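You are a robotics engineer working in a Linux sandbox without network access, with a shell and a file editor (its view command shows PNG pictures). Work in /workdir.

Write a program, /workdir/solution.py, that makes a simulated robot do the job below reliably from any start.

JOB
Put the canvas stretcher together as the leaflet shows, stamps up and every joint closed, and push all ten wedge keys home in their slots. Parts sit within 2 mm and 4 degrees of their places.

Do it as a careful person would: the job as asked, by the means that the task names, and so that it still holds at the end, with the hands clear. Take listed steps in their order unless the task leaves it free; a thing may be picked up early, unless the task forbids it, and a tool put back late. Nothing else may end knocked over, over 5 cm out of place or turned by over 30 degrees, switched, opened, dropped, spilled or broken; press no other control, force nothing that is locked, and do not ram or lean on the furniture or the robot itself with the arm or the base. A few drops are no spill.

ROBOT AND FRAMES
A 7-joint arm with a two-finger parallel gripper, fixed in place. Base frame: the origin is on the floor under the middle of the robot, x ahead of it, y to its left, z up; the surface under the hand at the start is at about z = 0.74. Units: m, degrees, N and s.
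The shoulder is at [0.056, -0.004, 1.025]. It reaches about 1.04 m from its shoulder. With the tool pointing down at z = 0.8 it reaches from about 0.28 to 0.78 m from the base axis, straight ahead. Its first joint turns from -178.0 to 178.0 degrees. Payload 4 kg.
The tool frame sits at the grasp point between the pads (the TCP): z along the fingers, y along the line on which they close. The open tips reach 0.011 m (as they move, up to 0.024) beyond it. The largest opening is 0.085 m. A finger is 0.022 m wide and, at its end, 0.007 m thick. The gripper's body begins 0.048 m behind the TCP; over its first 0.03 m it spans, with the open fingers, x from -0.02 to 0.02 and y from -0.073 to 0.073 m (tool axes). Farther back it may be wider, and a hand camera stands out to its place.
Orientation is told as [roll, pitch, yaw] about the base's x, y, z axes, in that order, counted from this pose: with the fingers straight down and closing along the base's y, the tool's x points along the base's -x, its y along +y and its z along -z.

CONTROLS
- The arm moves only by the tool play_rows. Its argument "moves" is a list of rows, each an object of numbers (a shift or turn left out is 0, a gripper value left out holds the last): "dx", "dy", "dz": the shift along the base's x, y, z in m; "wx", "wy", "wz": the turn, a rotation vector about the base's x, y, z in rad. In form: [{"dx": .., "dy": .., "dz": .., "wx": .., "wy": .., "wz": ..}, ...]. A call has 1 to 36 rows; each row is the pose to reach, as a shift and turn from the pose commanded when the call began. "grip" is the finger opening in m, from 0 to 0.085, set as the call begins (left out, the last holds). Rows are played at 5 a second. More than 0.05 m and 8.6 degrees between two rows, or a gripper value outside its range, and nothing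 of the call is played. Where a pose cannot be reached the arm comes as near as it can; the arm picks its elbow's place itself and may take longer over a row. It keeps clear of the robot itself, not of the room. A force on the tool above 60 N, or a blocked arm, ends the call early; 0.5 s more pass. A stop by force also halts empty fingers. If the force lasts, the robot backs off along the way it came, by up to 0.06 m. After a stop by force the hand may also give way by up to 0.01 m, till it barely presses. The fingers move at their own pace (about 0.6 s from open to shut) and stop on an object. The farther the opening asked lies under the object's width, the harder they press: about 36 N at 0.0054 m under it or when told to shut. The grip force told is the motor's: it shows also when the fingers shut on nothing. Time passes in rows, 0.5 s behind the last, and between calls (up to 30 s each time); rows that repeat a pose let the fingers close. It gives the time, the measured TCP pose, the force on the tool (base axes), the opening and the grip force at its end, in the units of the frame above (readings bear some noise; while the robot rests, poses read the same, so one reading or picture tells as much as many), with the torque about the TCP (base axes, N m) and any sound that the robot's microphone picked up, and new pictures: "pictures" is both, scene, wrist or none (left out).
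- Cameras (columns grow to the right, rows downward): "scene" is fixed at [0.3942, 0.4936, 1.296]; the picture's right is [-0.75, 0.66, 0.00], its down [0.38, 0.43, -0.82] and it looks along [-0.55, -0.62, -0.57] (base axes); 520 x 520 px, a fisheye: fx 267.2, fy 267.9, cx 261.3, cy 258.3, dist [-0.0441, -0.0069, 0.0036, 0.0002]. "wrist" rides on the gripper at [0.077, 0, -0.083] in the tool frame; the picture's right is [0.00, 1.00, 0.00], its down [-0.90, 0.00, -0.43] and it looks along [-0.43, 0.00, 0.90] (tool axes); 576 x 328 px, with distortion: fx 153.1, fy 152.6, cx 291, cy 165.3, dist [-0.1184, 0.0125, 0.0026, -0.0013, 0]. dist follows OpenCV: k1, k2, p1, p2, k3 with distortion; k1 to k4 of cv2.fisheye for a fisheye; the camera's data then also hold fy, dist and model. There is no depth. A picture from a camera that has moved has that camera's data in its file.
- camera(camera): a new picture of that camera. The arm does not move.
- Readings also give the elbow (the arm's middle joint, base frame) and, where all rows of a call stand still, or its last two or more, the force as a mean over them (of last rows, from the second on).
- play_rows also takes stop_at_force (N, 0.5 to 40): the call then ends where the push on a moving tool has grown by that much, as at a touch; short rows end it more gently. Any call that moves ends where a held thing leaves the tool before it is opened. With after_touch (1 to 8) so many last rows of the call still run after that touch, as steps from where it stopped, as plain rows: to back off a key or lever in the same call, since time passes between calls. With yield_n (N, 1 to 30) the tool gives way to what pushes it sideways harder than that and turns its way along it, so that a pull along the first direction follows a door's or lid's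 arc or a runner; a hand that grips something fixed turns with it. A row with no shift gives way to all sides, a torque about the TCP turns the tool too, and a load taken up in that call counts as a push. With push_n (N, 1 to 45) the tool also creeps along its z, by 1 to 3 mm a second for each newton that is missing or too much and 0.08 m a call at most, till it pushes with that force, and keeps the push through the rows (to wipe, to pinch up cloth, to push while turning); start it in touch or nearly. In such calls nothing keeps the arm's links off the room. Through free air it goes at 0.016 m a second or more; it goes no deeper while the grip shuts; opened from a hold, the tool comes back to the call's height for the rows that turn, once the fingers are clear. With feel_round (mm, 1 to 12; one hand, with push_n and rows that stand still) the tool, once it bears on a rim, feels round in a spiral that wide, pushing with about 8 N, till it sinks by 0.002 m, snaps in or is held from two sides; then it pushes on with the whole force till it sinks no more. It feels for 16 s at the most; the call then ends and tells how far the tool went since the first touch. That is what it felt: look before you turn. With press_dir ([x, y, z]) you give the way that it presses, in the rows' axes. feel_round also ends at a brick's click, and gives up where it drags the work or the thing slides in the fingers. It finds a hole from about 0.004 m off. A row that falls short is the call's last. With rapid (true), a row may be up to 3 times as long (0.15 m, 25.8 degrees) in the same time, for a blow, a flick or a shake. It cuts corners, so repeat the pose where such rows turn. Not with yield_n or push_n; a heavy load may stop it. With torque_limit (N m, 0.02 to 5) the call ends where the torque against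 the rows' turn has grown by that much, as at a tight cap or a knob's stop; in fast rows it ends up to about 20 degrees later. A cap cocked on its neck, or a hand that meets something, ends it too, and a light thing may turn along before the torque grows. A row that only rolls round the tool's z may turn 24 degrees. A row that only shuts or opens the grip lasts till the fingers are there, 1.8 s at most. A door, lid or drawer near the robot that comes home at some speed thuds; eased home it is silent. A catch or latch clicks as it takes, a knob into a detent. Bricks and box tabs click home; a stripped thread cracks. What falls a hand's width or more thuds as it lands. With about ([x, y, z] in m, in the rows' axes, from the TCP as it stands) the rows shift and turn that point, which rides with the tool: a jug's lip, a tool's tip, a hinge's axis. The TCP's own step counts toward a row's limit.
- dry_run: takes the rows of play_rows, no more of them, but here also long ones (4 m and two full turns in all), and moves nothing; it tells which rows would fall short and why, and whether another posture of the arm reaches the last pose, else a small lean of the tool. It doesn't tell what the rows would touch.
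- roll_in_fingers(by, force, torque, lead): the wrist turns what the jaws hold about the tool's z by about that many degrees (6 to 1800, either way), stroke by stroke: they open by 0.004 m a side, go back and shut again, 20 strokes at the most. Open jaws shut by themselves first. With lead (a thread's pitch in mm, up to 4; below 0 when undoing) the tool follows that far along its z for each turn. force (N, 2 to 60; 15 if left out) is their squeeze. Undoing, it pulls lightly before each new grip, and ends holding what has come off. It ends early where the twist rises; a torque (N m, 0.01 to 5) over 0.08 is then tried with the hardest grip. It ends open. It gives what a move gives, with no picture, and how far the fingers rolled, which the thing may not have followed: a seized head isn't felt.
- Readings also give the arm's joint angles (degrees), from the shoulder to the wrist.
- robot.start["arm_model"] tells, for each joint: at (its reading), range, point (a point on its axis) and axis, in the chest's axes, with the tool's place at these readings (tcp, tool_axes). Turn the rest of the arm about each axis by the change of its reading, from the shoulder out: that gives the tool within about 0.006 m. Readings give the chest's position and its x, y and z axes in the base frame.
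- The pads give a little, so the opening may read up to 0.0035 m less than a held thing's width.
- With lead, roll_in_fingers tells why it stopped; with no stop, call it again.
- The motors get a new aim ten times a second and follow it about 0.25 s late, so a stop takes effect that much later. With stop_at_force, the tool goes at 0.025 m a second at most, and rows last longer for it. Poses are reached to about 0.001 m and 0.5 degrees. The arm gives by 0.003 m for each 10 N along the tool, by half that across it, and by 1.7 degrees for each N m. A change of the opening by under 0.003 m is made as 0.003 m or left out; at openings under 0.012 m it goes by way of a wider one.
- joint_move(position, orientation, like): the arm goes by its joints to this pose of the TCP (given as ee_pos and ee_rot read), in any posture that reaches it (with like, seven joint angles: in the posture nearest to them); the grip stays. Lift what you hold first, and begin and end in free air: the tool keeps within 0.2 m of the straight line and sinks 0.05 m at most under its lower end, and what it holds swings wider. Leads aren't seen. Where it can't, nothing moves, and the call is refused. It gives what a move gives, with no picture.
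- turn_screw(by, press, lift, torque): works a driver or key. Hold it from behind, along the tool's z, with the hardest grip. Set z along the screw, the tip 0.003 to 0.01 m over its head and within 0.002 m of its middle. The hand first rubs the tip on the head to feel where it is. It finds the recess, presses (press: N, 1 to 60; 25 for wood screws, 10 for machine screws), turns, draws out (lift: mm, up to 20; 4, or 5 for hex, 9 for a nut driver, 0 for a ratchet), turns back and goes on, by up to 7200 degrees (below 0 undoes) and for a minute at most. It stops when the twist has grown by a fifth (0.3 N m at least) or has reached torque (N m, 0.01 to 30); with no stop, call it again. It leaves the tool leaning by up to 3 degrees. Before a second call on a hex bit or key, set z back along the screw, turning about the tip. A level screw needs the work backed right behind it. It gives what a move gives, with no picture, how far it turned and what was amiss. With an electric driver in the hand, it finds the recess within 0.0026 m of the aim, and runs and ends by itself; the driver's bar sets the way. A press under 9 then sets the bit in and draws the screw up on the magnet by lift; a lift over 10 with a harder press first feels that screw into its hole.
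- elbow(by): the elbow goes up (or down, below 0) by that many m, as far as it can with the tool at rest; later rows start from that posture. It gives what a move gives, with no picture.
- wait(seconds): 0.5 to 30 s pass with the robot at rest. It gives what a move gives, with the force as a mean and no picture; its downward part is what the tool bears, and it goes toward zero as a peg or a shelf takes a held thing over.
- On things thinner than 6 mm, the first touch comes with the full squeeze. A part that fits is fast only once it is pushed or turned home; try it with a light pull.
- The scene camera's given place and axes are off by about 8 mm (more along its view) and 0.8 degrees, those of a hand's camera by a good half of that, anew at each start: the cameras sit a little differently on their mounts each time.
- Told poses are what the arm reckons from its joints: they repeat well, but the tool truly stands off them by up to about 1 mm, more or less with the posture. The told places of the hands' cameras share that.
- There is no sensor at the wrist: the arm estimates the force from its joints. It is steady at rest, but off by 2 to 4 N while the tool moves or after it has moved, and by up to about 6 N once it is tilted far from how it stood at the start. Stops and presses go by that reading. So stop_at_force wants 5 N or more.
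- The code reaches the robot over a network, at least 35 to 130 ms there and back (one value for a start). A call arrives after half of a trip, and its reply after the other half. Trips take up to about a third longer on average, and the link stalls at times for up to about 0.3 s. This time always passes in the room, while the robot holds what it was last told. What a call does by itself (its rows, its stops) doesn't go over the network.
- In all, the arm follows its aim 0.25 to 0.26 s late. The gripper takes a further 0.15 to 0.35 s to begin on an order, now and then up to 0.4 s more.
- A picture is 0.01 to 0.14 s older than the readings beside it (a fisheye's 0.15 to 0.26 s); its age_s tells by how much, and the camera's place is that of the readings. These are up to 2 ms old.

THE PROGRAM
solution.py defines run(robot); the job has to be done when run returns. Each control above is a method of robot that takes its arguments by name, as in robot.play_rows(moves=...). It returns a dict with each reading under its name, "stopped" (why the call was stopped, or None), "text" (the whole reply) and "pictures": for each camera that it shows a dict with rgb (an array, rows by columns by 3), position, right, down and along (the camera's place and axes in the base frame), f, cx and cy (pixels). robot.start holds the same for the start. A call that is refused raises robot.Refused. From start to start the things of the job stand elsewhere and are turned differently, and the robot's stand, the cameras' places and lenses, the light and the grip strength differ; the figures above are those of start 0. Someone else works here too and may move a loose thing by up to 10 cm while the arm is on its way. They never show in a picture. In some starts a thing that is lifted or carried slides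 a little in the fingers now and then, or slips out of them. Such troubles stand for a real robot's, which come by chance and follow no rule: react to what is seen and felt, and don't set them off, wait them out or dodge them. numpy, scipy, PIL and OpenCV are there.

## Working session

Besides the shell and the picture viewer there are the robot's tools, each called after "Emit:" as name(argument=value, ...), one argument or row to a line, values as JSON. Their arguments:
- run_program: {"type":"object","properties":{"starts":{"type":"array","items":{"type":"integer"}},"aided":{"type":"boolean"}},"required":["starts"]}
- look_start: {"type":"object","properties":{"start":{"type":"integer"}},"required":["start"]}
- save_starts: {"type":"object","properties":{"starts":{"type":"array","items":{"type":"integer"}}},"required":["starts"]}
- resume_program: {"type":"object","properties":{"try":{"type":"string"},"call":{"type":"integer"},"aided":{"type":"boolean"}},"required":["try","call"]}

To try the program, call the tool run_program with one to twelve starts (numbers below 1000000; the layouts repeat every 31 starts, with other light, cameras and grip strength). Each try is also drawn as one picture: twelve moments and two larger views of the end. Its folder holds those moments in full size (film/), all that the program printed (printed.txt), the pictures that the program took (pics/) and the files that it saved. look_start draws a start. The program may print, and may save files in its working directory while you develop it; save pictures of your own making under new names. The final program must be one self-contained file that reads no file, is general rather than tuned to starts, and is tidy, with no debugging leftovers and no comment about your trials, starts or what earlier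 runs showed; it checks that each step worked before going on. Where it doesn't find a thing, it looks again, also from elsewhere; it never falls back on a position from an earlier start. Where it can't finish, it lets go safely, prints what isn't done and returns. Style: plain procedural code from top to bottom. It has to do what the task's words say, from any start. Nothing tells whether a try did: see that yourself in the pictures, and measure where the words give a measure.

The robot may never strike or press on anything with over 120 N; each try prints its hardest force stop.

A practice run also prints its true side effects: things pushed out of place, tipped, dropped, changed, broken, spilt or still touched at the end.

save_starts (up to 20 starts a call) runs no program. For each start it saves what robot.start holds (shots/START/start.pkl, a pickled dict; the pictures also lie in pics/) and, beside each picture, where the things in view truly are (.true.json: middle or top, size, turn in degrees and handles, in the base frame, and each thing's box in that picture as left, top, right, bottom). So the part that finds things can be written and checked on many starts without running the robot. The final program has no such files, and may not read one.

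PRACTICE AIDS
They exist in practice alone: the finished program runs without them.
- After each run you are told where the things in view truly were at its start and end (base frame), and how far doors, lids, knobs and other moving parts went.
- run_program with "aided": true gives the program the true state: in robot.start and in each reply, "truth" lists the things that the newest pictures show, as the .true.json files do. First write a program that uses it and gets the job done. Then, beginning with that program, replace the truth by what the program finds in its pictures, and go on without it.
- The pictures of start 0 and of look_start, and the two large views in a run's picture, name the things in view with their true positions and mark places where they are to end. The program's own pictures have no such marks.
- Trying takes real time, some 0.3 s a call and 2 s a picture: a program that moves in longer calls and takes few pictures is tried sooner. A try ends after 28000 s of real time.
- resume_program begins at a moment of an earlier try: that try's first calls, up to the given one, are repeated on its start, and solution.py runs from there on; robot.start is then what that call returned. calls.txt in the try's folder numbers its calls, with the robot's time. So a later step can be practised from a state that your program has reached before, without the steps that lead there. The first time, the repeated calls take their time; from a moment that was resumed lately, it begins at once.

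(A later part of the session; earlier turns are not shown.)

View /workdir/v/w.png

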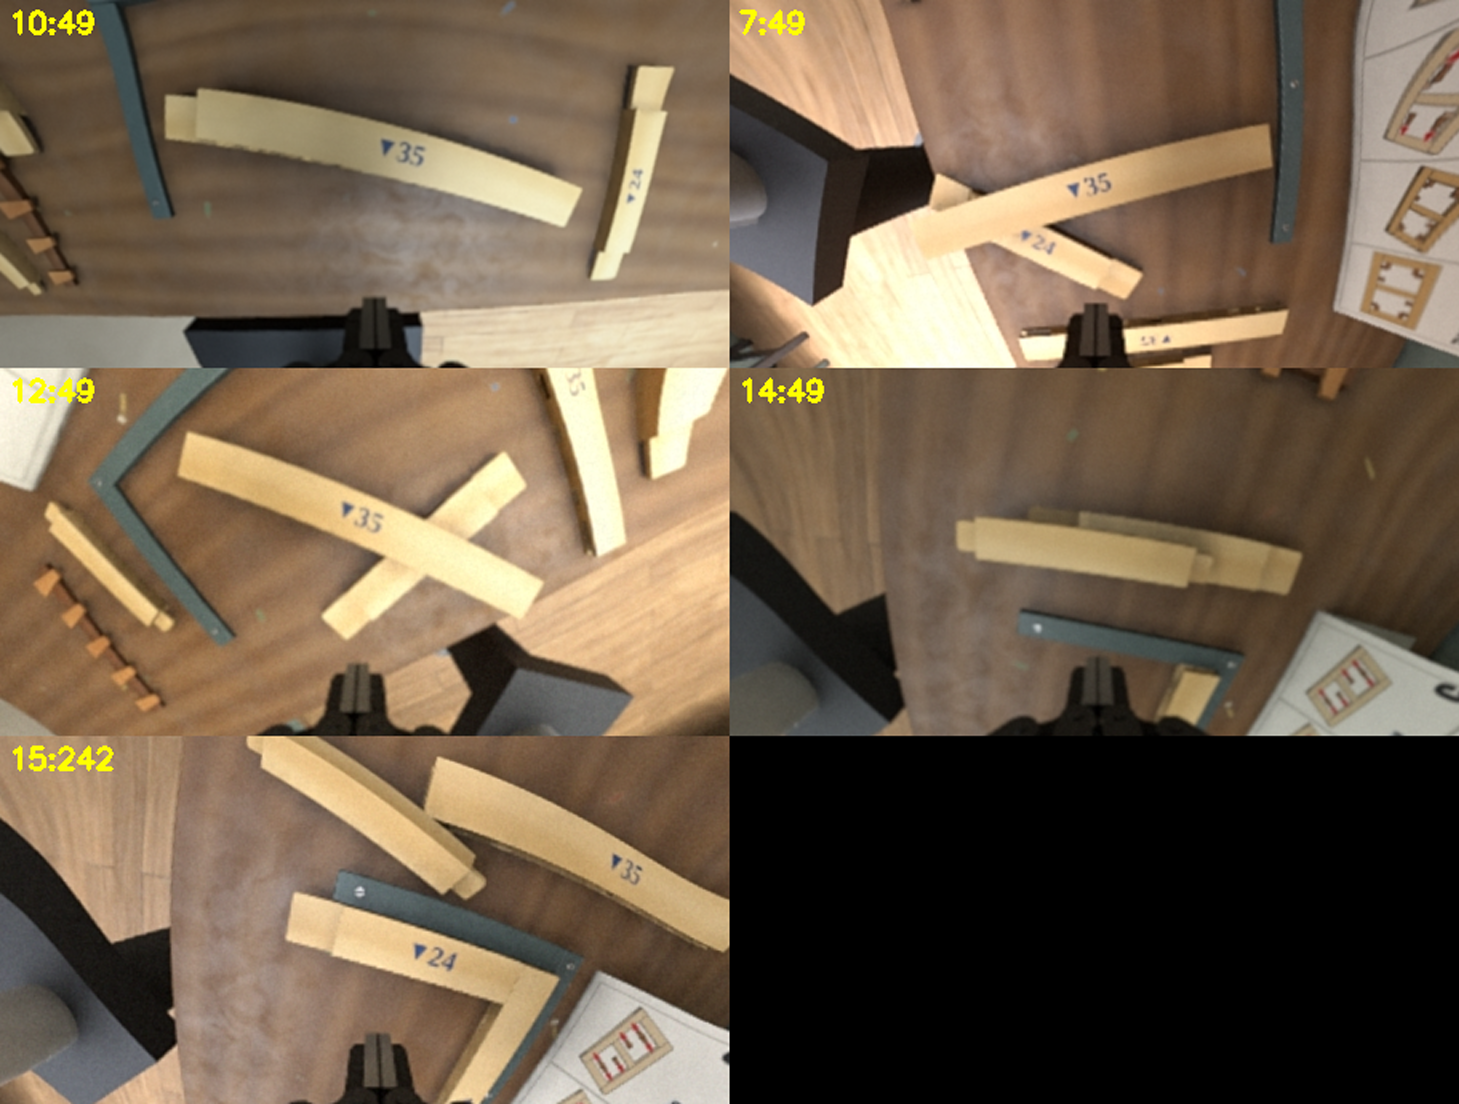

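```bash
cd /workdir && wc -l src/*.py && cat src/a_head.py src/b_vision.py
```

```text
  106 src/a_head.py
  375 src/b_vision.py
  202 src/c_motion.py
  574 src/d_job.py
  494 src/e_keys.py
   55 src/f_run.py
   36 src/z_debug.py
 1842 total
"""Put the canvas stretcher together in the corner of the fence and push its ten keys home.

A pose in the table's plane is (x, y, angle in rad). The bench frame has its origin in the
fence's inner corner, x along the fence's long arm and y away from the robot. A bar's own x runs
along it and its slots open to its -y side; a key's own x points to its tip.
"""
import cv2
import numpy as np
from scipy.ndimage import map_coordinates
from scipy.optimize import least_squares
from scipy.spatial.transform import Rotation

TABLE, FENCE_TOP, BAR_TOP, TENON_TOP, REST_TOP = 0.740, 0.750, 0.760, 0.753, 0.7487
TABLE_X, TABLE_Y = (-0.52, 0.87), (-0.365, 0.32)
FENCE_LONG, FENCE_SHORT, FENCE_WIDTH = 0.315, 0.205, 0.024
LENGTH = {'long': 0.350, 'short': 0.240, 'cross': 0.196, 'key': 0.048}
WIDTH = {'long': 0.040, 'short': 0.040, 'cross': 0.030, 'key': 0.022}
BODY, ARROW = 0.160, -0.0133
KEY_TIP, KEY_THICK, KEY_DEPTH, KEY_GRIP, KEY_RELEASE = 0.012, 0.005, 0.0203, 0.015, 0.026
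REST, CARRY, PLAIN = (0.024, 0.052), 0.797, (0.0, 0.0, -KEY_GRIP)
FENCED = ('far', 'left')
QUARTER = np.pi / 2
PLACES = {'far': (0.175, -0.02, 0.0), 'left': (0.02, -0.12, QUARTER), 'right': (0.33, -0.12, -QUARTER),
          'middle': (0.175, -0.12, QUARTER), 'near': (0.175, -0.22, np.pi)}
LOWER, UPPER = 0.0040, 0.0110
SLOTS = [('far', -0.107, LOWER), ('far', 0.043, LOWER), ('far', 0.107, LOWER),
         ('near', -0.107, LOWER), ('near', 0.043, LOWER), ('near', 0.107, LOWER),
         ('left', -0.052, UPPER), ('left', 0.052, UPPER), ('right', -0.052, UPPER), ('right', 0.052, UPPER)]

SHOULDER = np.array([0.058, 0.0, 1.025])
UPPER_ARM, FOREARM, HAND = 0.4208, 0.3143, 0.3095
CAMERA = np.array([0.077, 0.0, -0.083])
DOWN = np.diag([1.0, -1.0, -1.0])
UP = np.array([0.0, 0.0, 1.0])

BRIGHT = np.array([0.0, 1.0, 0.0])
ORANGE = np.array([2.0, 0.0, -1.0])
BLUISH = np.array([-1.0, 0.0, 1.0])
REDDISH = np.array([1.0, -1.0, 0.0])

now = {}
world = {}


# ---------------------------------------------------------------- plane geometry

def wrap(angle):
    return (angle + np.pi) % (2 * np.pi) - np.pi


def unit(angle):
    return np.array([np.cos(angle), np.sin(angle), 0.0])


def apart(a, b):
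    return np.hypot(a[0] - b[0], a[1] - b[1])


def put(pose, points):
    """Points given in a pose's own frame, in the outer frame. A third coordinate stays as it is."""
    points = np.array(points, float)
    c, s = np.cos(pose[2]), np.sin(pose[2])
    x, y = points[..., 0].copy(), points[..., 1].copy()
    points[..., 0], points[..., 1] = pose[0] + c * x - s * y, pose[1] + s * x + c * y
    return points


def compose(pose, inner):
    return np.array([*put(pose, inner[:2]), wrap(pose[2] + inner[2])])


def inverse(pose):
    return np.array([*put((0, 0, -pose[2]), (-pose[0], -pose[1])), -pose[2]])


def relative(frame, pose):
    return compose(inverse(frame), pose)


def on_bench(pose):
    return compose(world['bench'], pose)


def box_distance(pose, length, width, points):
    """Distance of points from a rectangle, below zero inside it."""
    d = np.abs(put(inverse(pose), points)[..., :2]) - (length / 2, width / 2)
    return np.linalg.norm(np.maximum(d, 0), axis=-1) + np.minimum(d.max(-1), 0)


def part_distance(part, points):
    return box_distance(part['pose'], LENGTH[part['kind']], WIDTH[part['kind']], points)


def fence_arms():
    w = FENCE_WIDTH
    return [(on_bench(((FENCE_LONG - w) / 2, w / 2, 0)), FENCE_LONG + w, w), (on_bench((-w / 2, -FENCE_SHORT / 2, 0)), w, FENCE_SHORT)]


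def fence_distance(points):
    return np.min([box_distance(*arm, points) for arm in fence_arms()], 0)


def spine(kind, pose):
    """Points along a part's middle line."""
    x = np.linspace(-1, 1, 15) * (LENGTH[kind] - WIDTH[kind] / 2) / 2
    return put(pose, np.stack([x, 0 * x], -1))


# ---------------------------------------------------------------- pictures

def make_view(picture):
    u, _, vt = np.linalg.svd(np.array([picture['right'], picture['down'], picture['along']], float).T)
    return {'axes': u @ vt, 'position': np.array(picture['position'], float), 'dist': picture['dist'],
            'f': np.array([picture['f'], picture['fy']]), 'c': np.array([picture['cx'], picture['cy']]),
            'rgb': np.asarray(picture['rgb'], np.float32)}


def camera_place(view, mount):
    return view['position'] + view['axes'] @ mount[:3]


def project(view, points, mount=None):
    """Pixels of points in the hand camera, with the error of its mount taken out."""
    mount = world['mount'] if mount is None else mount
    d = (points - camera_place(view, mount)) @ view['axes'] @ Rotation.from_rotvec(mount[3:6]).as_matrix()
    z = np.maximum(d[..., 2], 1e-3)
    a, b = np.clip(d[..., 0] / z, -3, 3), np.clip(d[..., 1] / z, -3, 3)
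    k1, k2, p1, p2, k3 = view['dist']
    r2 = a * a + b * b
    g = 1 + r2 * (k1 + r2 * (k2 + r2 * k3))
    return np.stack([a * g + 2 * p1 * a * b + p2 * (r2 + 2 * a * a),
                     b * g + p1 * (r2 + 2 * b * b) + 2 * p2 * a * b], -1) * view['f'] + view['c']


def in_sight(view, pixels, past_fingers=False):
    """Which pixels lie in the picture and are not hidden by the fingers."""
    u, v = pixels[..., 0], pixels[..., 1]
    side = np.abs(u - view['c'][0])
    limit = view['c'][1] + np.where(past_fingers & (side < 11), 60, 11 + np.clip(side - 100, 0, 100) * 0.4)
    return (side < 250) & (v > 3) & (v < limit)


def plan_points(pose, size, step, z):
    x, y = [(np.arange(n) - (n - 1) / 2) * step for n in (int(size[0] / step), int(size[1] / step))]
    return put(pose, np.stack([*np.meshgrid(x, y), np.full((len(y), len(x)), z)], -1))


def plan_view(views, pose, size, step, z):
    """The plane at height z seen from straight above, as the logarithm of its colours."""
    points = plan_points(pose, size, step, z)
    total, weights = np.zeros(points.shape), np.zeros(points.shape[:2])
    for view in views:
        pixels = project(view, points).astype(np.float32)
        seen = in_sight(view, pixels).astype(np.uint8)
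        fade = np.minimum(cv2.distanceTransform(seen, cv2.DIST_L2, 3), 15) ** 2
        weight = fade / ((points - view['position']) ** 2).sum(-1) ** 6
        total += weight[..., None] * np.log(cv2.remap(view['rgb'], pixels, None, cv2.INTER_LINEAR) + 6)
        weights += weight
    return {'log': total / np.maximum(weights, 1e-12)[..., None], 'seen': weights > 0,
            'pose': np.array(pose, float), 'step': step, 'points': points}


# ---------------------------------------------------------------- finding things by their shape

def match(plan, colour, pairs, angles, contrast):
    """Score a shape at every place and angle.

    The shape is a list of pairs of boxes (x, y, length, width), one inside it and one just
    outside. A pair counts fully where the inner box exceeds the outer by the given contrast.
    Returns the best score and angle for each place."""
    step = plan['step']
    feature = np.where(plan['seen'], plan['log'] @ colour / contrast, 0).astype(np.float32)
    h, w = feature.shape
    pad = int(max(abs(b[0]) + abs(b[1]) for pair in pairs for b in pair) / step) + 2
    best, best_angle = np.full((h, w), -1, np.float32), np.zeros((h, w))
    for angle in angles:
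        c, s = np.cos(angle - plan['pose'][2]), np.sin(angle - plan['pose'][2])
        cols, rows = int(w * abs(c) + h * abs(s)) + 2, int(w * abs(s) + h * abs(c)) + 2
        turn = np.array([[c, s], [-s, c]])
        warp = np.c_[turn, np.array([cols - 1, rows - 1]) / 2 - turn @ [(w - 1) / 2, (h - 1) / 2]]
        padded = warp + [[0, 0, pad], [0, 0, pad]]
        image = cv2.warpAffine(feature, padded, (cols + 2 * pad, rows + 2 * pad))
        seen = cv2.warpAffine(plan['seen'].astype(np.float32), padded, image.shape[::-1])
        means = {}
        for size in {b[2:] for pair in pairs for b in pair}:
            kernel = tuple(2 * int(side / step / 2) + 1 for side in size)
            means[size] = np.where(cv2.blur(seen, kernel) > 0.999, cv2.blur(image, kernel), np.float32(np.nan))
        terms = []
        for pair in pairs:
            corners = [(pad + round(b[1] / step), pad + round(b[0] / step), b[2:]) for b in pair]
            inner, outer = [means[size][r:r + rows, q:q + cols] for r, q, size in corners]
            terms.append(np.tanh(np.fmax(inner - outer, np.float32(-0.1))))
        score = 0.7 * sum(terms) / len(terms) + 0.3 * np.minimum.reduce(terms)
        score = cv2.warpAffine(score, warp, (w, h), flags=cv2.INTER_LINEAR | cv2.WARP_INVERSE_MAP)
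        best_angle[score > best] = angle
        best = np.maximum(best, score)
    return best, best_angle


def peaks(plan, score, angle, least):
    rows, cols = np.nonzero((score >= cv2.dilate(score, np.ones((7, 7)))) & (score > least))
    return sorted(((float(score[r, c]), np.array([*plan['points'][r, c, :2], wrap(angle[r, c])]))
                   for r, c in zip(rows, cols)), key=lambda found: -found[0])


def bar_pairs(kind):
    length, width = LENGTH[kind], WIDTH[kind]
    span = 0.16 if kind == 'cross' else length
    piece = span / 4
    pairs = [((x * piece, side * (width / 2 - 0.006), piece, 0.007), (x * piece, side * (width / 2 + 0.008), piece, 0.007))
             for x in (-1.5, -0.5, 0.5, 1.5) for side in (-1, 1)]
    return pairs + 2 * [((end * (length / 2 - 0.009), 0, 0.009, 0.016), (end * (length / 2 + 0.009), 0, 0.009, 0.016))
                        for end in (-1, 1)]


def key_half_width(x):
    return (WIDTH['key'] + KEY_TIP) / 4 - x * (WIDTH['key'] - KEY_TIP) / 2 / LENGTH['key']


def key_pairs(margin, stations=(-0.018, 0.0, 0.018), ends=(-1, 1)):
    pairs = [((x, side * (key_half_width(x) - margin), 0.01, margin), (x, side * (key_half_width(x) + margin), 0.01, margin))
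             for x in stations for side in (-1, 1)]
    return pairs + [((end * (0.024 - margin), 0, margin, 0.009), (end * (0.024 + margin), 0, margin, 0.009))
                    for end in ends]


def upright_key_pairs():
    pairs = [((x, 0, 0.012, 0.003), (x, side * 0.009, 0.012, 0.004)) for x in (-0.015, 0.0, 0.015) for side in (-1, 1)]
    return pairs + [((end * 0.018, 0, 0.006, 0.003), (end * 0.032, 0, 0.006, 0.003)) for end in (-1, 1)]


def fence_pairs():
    w = FENCE_WIDTH
    pairs = [((x, w / 2, 0.07, 0.012), (x, w / 2 + side * 0.021, 0.07, 0.008))
             for x in (0.05, 0.12, 0.19, 0.26) for side in (-1, 1)]
    return pairs + [((-w / 2, -y, 0.012, 0.05), (-w / 2 + side * 0.021, -y, 0.008, 0.05))
                    for y in (0.04, 0.10, 0.16) for side in (-1, 1)]


def keep_apart(candidates):
    """The best of the candidates that do not overlap one another."""
    kept = []
    for part in sorted(candidates, key=lambda p: -p['score']):
        line = spine(part['kind'], part['pose'])
        if all(part_distance(other, line).min() > 0.004 for other in kept):
            kept.append(part)
    return kept


def on_table(points):
    """Which points lie on the table and off the leaflet."""
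    p = put(inverse(world['bench']), points)
    left, right, front = world['leaflet']
    return ((p[..., 0] > TABLE_X[0]) & (p[..., 0] < TABLE_X[1]) & (p[..., 1] > TABLE_Y[0]) & (p[..., 1] < TABLE_Y[1])
            & ~((p[..., 0] > left) & (p[..., 0] < right) & (p[..., 1] > front)))


def against_table(plan, pose, length, width):
    """The colour of a patch compared with that of the table around it."""
    distance = box_distance(pose, length, width, plan['points'])
    inside, around = plan['seen'] & (distance < 0), plan['seen'] & (distance > 0.012) & (distance < 0.05)
    if not inside.any() or not around.any():
        return np.zeros(3)
    return np.median(plan['log'][inside], 0) - np.median(plan['log'][around], 0)


def find_bars(views, pose, size):
    plan = plan_view(views, pose, size, 0.003, BAR_TOP - 0.003)
    found = []
    for kind in ('long', 'short', 'cross'):
        score, angle = match(plan, BRIGHT, bar_pairs(kind), np.radians(np.arange(0, 180, 2)), 0.4)
        found += [{'kind': kind, 'pose': p, 'score': s}
                  for s, p in peaks(plan, score * on_table(plan['points']), angle, 0.42)]
    return [bar for bar in keep_apart(found) if on_table(spine(bar['kind'], bar['pose'])).mean() > 0.8]


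def paint_out_frame(plan, eye, slots):
    """Give the joined bars and the keys in these slots the colour of the table, but not the redder things on the bars."""
    distance = np.min([part_distance(bar, plan['points']) for bar in world['placed'].values()] + [np.ones(plan['seen'].shape)], 0)
    wood, table = plan['seen'] & (distance < -0.004), plan['seen'] & (distance > 0.012) & (distance < 0.08)
    if wood.sum() > 50 and table.sum() > 50:
        red = plan['log'] @ REDDISH
        pale = np.clip((np.percentile(red[wood], 30) + 0.17 - red) / 0.08, 0, 1) * (distance < 0.01)
        out = LENGTH['key'] - KEY_DEPTH
        for slot in slots:
            there = eye + (plan['points'] - eye) * (TABLE + slot[2] + KEY_THICK / 2 - eye[2]) / (plan['points'][0, 0, 2] - eye[2])
            pale[box_distance(compose(mouth(slot), (-out / 2, 0, 0)), out, WIDTH['key'] - 0.002, there) < 0.0035] = 1
        plan['log'] += pale[..., None] * (np.median(plan['log'][table], 0) - plan['log'])


def find_keys(views, pose, size, step, z, ignored_slots):
    """Keys that lie flat and, in a fine enough picture, those that stand on an edge."""
    plan = plan_view(views, pose, size, step, z)
    paint_out_frame(plan, views[-1]['position'], ignored_slots)
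    found = []
    for upright, pairs in [(False, key_pairs(2 * step))] + [(True, upright_key_pairs())] * (step < 0.002):
        score, angle = match(plan, ORANGE, pairs, np.radians(np.arange(0, 180 if upright else 360, 5)), 0.35)
        found += [{'kind': 'key', 'pose': p, 'score': s - 0.1 * upright, 'upright': upright, 'tried': []}
                  for s, p in peaks(plan, score * on_table(plan['points']), angle, 0.33)[:120]]
    keys = []
    for key in keep_apart(found):
        red, green, blue = against_table(plan, key['pose'], 0.04, 0.004 if key['upright'] else 0.012)
        if green < 0.5 and red > -0.4 and red - blue > 0.06 + 0.22 * (red < 0):
            keys.append(key)
    return keys


def note_fence(views, least):
    """Note where the fence is, if the pictures show it at least that well. Tells whether they do."""
    plan = plan_view(views, (0.35, 0, 0), (1.1, 1.7), 0.004, FENCE_TOP)
    score, angle = match(plan, BLUISH, fence_pairs(), np.radians(np.arange(-190, 10, 2)), 0.35)
    for s, pose in peaks(plan, score, angle, least):
        x, y = put(inverse(pose), SHOULDER[:2])
        if -0.15 < x < 0.5 and -0.8 < y < -0.38:
            print('  fence score', round(s, 2), np.round(pose, 3))
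            world['bench'] = fit(views, pose, fence_edges(), BLUISH, (4, 3, 2), oblique=1)[0]
            return True
    return False


def find_leaflet(views):
    """Left and right end and front of the leaflet's foot, in the bench frame."""
    plan = plan_view(views, on_bench((0.175, 0.0, 0)), (1.1, 0.5), 0.004, TABLE)
    local = put(inverse(world['bench']), plan['points'])
    change = plan['log'] - np.median(plan['log'][plan['seen'] & (local[..., 1] < 0.03)], 0)
    paper = plan['seen'] & (change @ BLUISH > 0.17) & (change @ BRIGHT > 0.2) & (local[..., 1] > 0.032)
    paper = cv2.morphologyEx(paper.astype(np.uint8), cv2.MORPH_OPEN, np.ones((3, 3)))
    count, labels, stats, _ = cv2.connectedComponentsWithStats(cv2.morphologyEx(paper, cv2.MORPH_CLOSE, np.ones((7, 7))))
    if count < 2 or stats[1:, cv2.CC_STAT_AREA].max() < 1000:
        return -0.15, 0.5, 0.03
    points = local[labels == 1 + stats[1:, cv2.CC_STAT_AREA].argmax()]
    front = points[:, 1].min()
    foot = points[points[:, 1] < front + 0.06]
    return foot[:, 0].min(), foot[:, 0].max(), front


def find_arrow(view, pose):
    """How well the stamp's arrow shows on a bar of this pose, and how far it lies along the bar from its place."""
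    step = 0.0005
    plan = plan_view([view], compose(pose, (ARROW, 0, 0)), (0.028, 0.026), step, BAR_TOP)
    if not plan['seen'].all():
        return 0.0, 0.0
    ink = (np.median(plan['log'][..., 0]) - plan['log'][..., 0]).astype(np.float32)
    arrow = np.zeros((32, 25), np.float32)
    cv2.fillPoly(arrow, [np.array([(3, 26), (21, 26), (12, 5)])], 1.0)
    arrow = cv2.GaussianBlur(arrow, (0, 0), 1.5)
    arrow -= arrow.mean()
    scores = cv2.matchTemplate(ink, arrow, cv2.TM_CCORR).max(0) / (arrow ** 2).sum()
    k = np.clip(scores.argmax(), 1, len(scores) - 2)
    before, top, after = scores[k - 1:k + 2]
    k = k + np.clip(0.5 * (before - after) / (before - 2 * top + after - 1e-9), -1, 1)
    return float(top), float((k - (len(scores) - 1) / 2) * step)


def stamp_side(view, pose):
    """Above zero if the stamp's arrow points to the pose's -y side, below zero if to the other."""
    one, other = [find_arrow(view, compose(pose, (0, 0, turn)))[0] for turn in (0, np.pi)]
    return (one - other) / max(one, other, 0.1) if one and other else 0.0


# ---------------------------------------------------------------- measuring things by their edges

def edges(lines, spacing=0.003):
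    """Sample points (x, y, z, outward x, outward y) of lines (x0, y0, x1, y1, z) that run anticlockwise."""
    samples = []
    for x0, y0, x1, y1, z in lines:
        length = np.hypot(x1 - x0, y1 - y0)
        for t in np.linspace(0.002, length - 0.002, max(4, int(length / spacing))) / length:
            samples.append((x0 + t * (x1 - x0), y0 + t * (y1 - y0), z, (y1 - y0) / length, (x0 - x1) / length))
    return np.array(samples)


def bar_edges(kind, sides='both', ends=True):
    a, b = LENGTH[kind] / 2, WIDTH[kind] / 2
    body, end, z = (a, b, BAR_TOP) if kind == 'long' else (BODY / 2, b - 0.004 * (kind == 'cross'), TENON_TOP)
    lines = [(body, b, -body, b, BAR_TOP)] * (sides != 'inner') + [(-body, -b, body, -b, BAR_TOP)] * (sides != 'outer')
    shape = edges(lines, 0.004)
    return np.vstack([shape, edges([(a, -end, a, end, z), (-a, end, -a, -end, z)], 0.0015)]) if ends else shape


def key_edges(z, rear=-0.024, tip=0.024):
    a, b = key_half_width(rear), key_half_width(tip)
    lines = [(rear, -a, tip, -b, z), (tip, b, rear, a, z)]
    lines += [(tip, -b, tip, b, z)] * (tip == 0.024) + [(rear, a, rear, -a, z)] * (rear == -0.024)
    return edges(lines, 0.001)


def fence_edges():
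    a, b, w, z = FENCE_LONG - 0.01, FENCE_SHORT - 0.01, FENCE_WIDTH, FENCE_TOP
    return edges([(0, 0, a, 0, z), (a, w, -w, w, z), (-w, w, -w, -b, z), (0, -b, 0, 0, z)], 0.004)


def find_edges(view, pose, shape, colour, reach, oblique):
    """For each sample of the shape, the steepest fall of the colour within reach pixels, going outward.

    An edge whose side face the camera sees is less sure and gets the weight oblique."""
    points = put(pose, shape[:, :3])
    outward = put((0, 0, pose[2]), np.c_[shape[:, 3:], np.zeros(len(shape))])
    pixels = project(view, points)
    along = project(view, points + 1e-4 * np.cross(UP, outward)) - pixels
    normal = along[:, ::-1] * (1, -1) / (np.linalg.norm(along, axis=1, keepdims=True) + 1e-12)
    normal *= np.sign((normal * (project(view, points + 1e-4 * outward) - pixels)).sum(1))[:, None]
    offsets = np.arange(-reach - 1, reach + 1.01, 0.25)
    probe = pixels[:, None] + offsets[None, :, None] * normal[:, None]
    hue_only = colour.sum() == 0
    image = (np.log(view['rgb'] + 6) if hue_only else view['rgb']) @ colour
    profile = map_coordinates(image, [probe[..., 1], probe[..., 0]], order=3, mode='nearest')
    fall = profile[:, :-6] - profile[:, 6:]
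    index = np.arange(len(shape))
    k = np.clip(fall.argmax(1), 1, fall.shape[1] - 2)
    before, top, after = fall[index, k - 1], fall[index, k], fall[index, k + 1]
    offset = offsets[3:-3][k] + 0.125 * np.clip((before - after) / (before - 2 * top + after - 1e-9), -2, 2)
    strong = top > (0.08 if hue_only else 0.1 * profile.mean(1))
    to_camera = camera_place(view, world['mount']) - points
    weight = np.where((to_camera * outward).sum(1) < 0.02 * to_camera[:, 2], 1.0, oblique)
    weight = weight * strong * (np.abs(offset) < reach) * in_sight(view, pixels, colour is ORANGE)
    use = weight > 0
    return shape[use, :3], (pixels + offset[:, None] * normal)[use], normal[use], weight[use]


def edge_errors(view, pose, found, mount):
    points, pixels, normal, weight = found
    return (((project(view, put(pose, points), mount) - pixels) * normal).sum(1) + mount[6]) * weight


def fit(views, pose, shape, colour, reaches=(5, 3, 2), oblique=0.15):
    """Refine a pose by the shape's edges. Also returns the share of the edges that agree with it.

    Colours bleed over their edges, by a number of pixels that is fitted along with the pose."""
    start, scale = np.array([*pose, 0.0]), np.array([0.001, 0.001, 0.01, 0.1])
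    x = start.copy()

    def misses(p):
        mount = world['mount'] + np.eye(7)[6] * p[3] * (colour is not BRIGHT)
        return np.concatenate([edge_errors(v, p[:3], f, mount) for v, f in zip(views, found)])
    for reach in reaches:
        found = [find_edges(view, x[:3], shape, colour, reach, oblique) for view in views]
        x = least_squares(lambda p: np.append(misses(p), 0.03 * (p - start) / scale), x,
                          loss='cauchy', f_scale=0.15 * reach, x_scale=scale).x
    agree = np.abs(misses(x)) < np.concatenate([f[3] for f in found])
    return x[:3], float(agree.sum() / len(shape) / len(views))


def sweep(view, pose, shape):
    """The pose at which a bright shape's edges show best, among those shifted sideways and turned a little."""
    shape = shape[in_sight(view, project(view, put(pose, shape[:, :3])))]
    if not len(shape):
        return pose
    poses = np.array([compose(pose, (0, y, angle)) for y in np.arange(-0.021, 0.022, 0.0015) for angle in np.arange(-0.1, 0.11, 0.01)])
    shades = []
    for side in (-0.002, 0.002):
        points = np.tile(shape[:, :3] + side * np.c_[shape[:, 3:], np.zeros(len(shape))], (len(poses), 1, 1))
        pixels = project(view, put(poses.T[..., None], points))
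        shades.append(np.log(map_coordinates(view['rgb'] @ BRIGHT, [pixels[..., 1], pixels[..., 0]], order=1, mode='nearest') + 6))
    return poses[np.tanh((shades[0] - shades[1]) / 0.5).mean(1).argmax()]


def fit_mount(views, bars):
    """Find how the hand camera sits on its mount from bars seen from several places and sides.

    The mount is a shift, a turn, and the pixels by which bright things look wider."""
    x = np.concatenate([world['mount']] + [bar['pose'] for bar in bars])
    start = x.copy()
    scale = np.array([0.004] * 3 + [0.008] * 3 + [0.2] + [0.01, 0.01, 0.05] * len(bars))
    for reach in (9, 6, 4, 3, 2, 2):
        world['mount'], found = x[:7], []
        for view in views:
            each = [find_edges(view, pose, bar_edges(bar['kind']), BRIGHT, reach, 0.1)
                    for bar, pose in zip(bars, x[7:].reshape(-1, 3))]
            owner = np.repeat(np.arange(len(bars)), [len(f[3]) for f in each])
            found.append((view, owner, [np.concatenate(column) for column in zip(*each)]))

        def errors(y):
            return np.concatenate([edge_errors(v, y[7:].reshape(-1, 3)[owner].T, f, y[:7]) for v, owner, f in found]
                                  + [0.3 * (y - start) / scale])
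        x = least_squares(errors, x, loss='cauchy', f_scale=0.2 * reach, x_scale=scale, max_nfev=12).x
    world['mount'] = x[:7]
    sure = errors(x)[:-len(x)][np.concatenate([f[3] for _, _, f in found]) == 1]
    for bar, pose in zip(bars, x[7:].reshape(-1, 3)):
        bar['pose'] = pose
    return len(sure), float(np.median(np.abs(sure))) if len(sure) else 9.0
```

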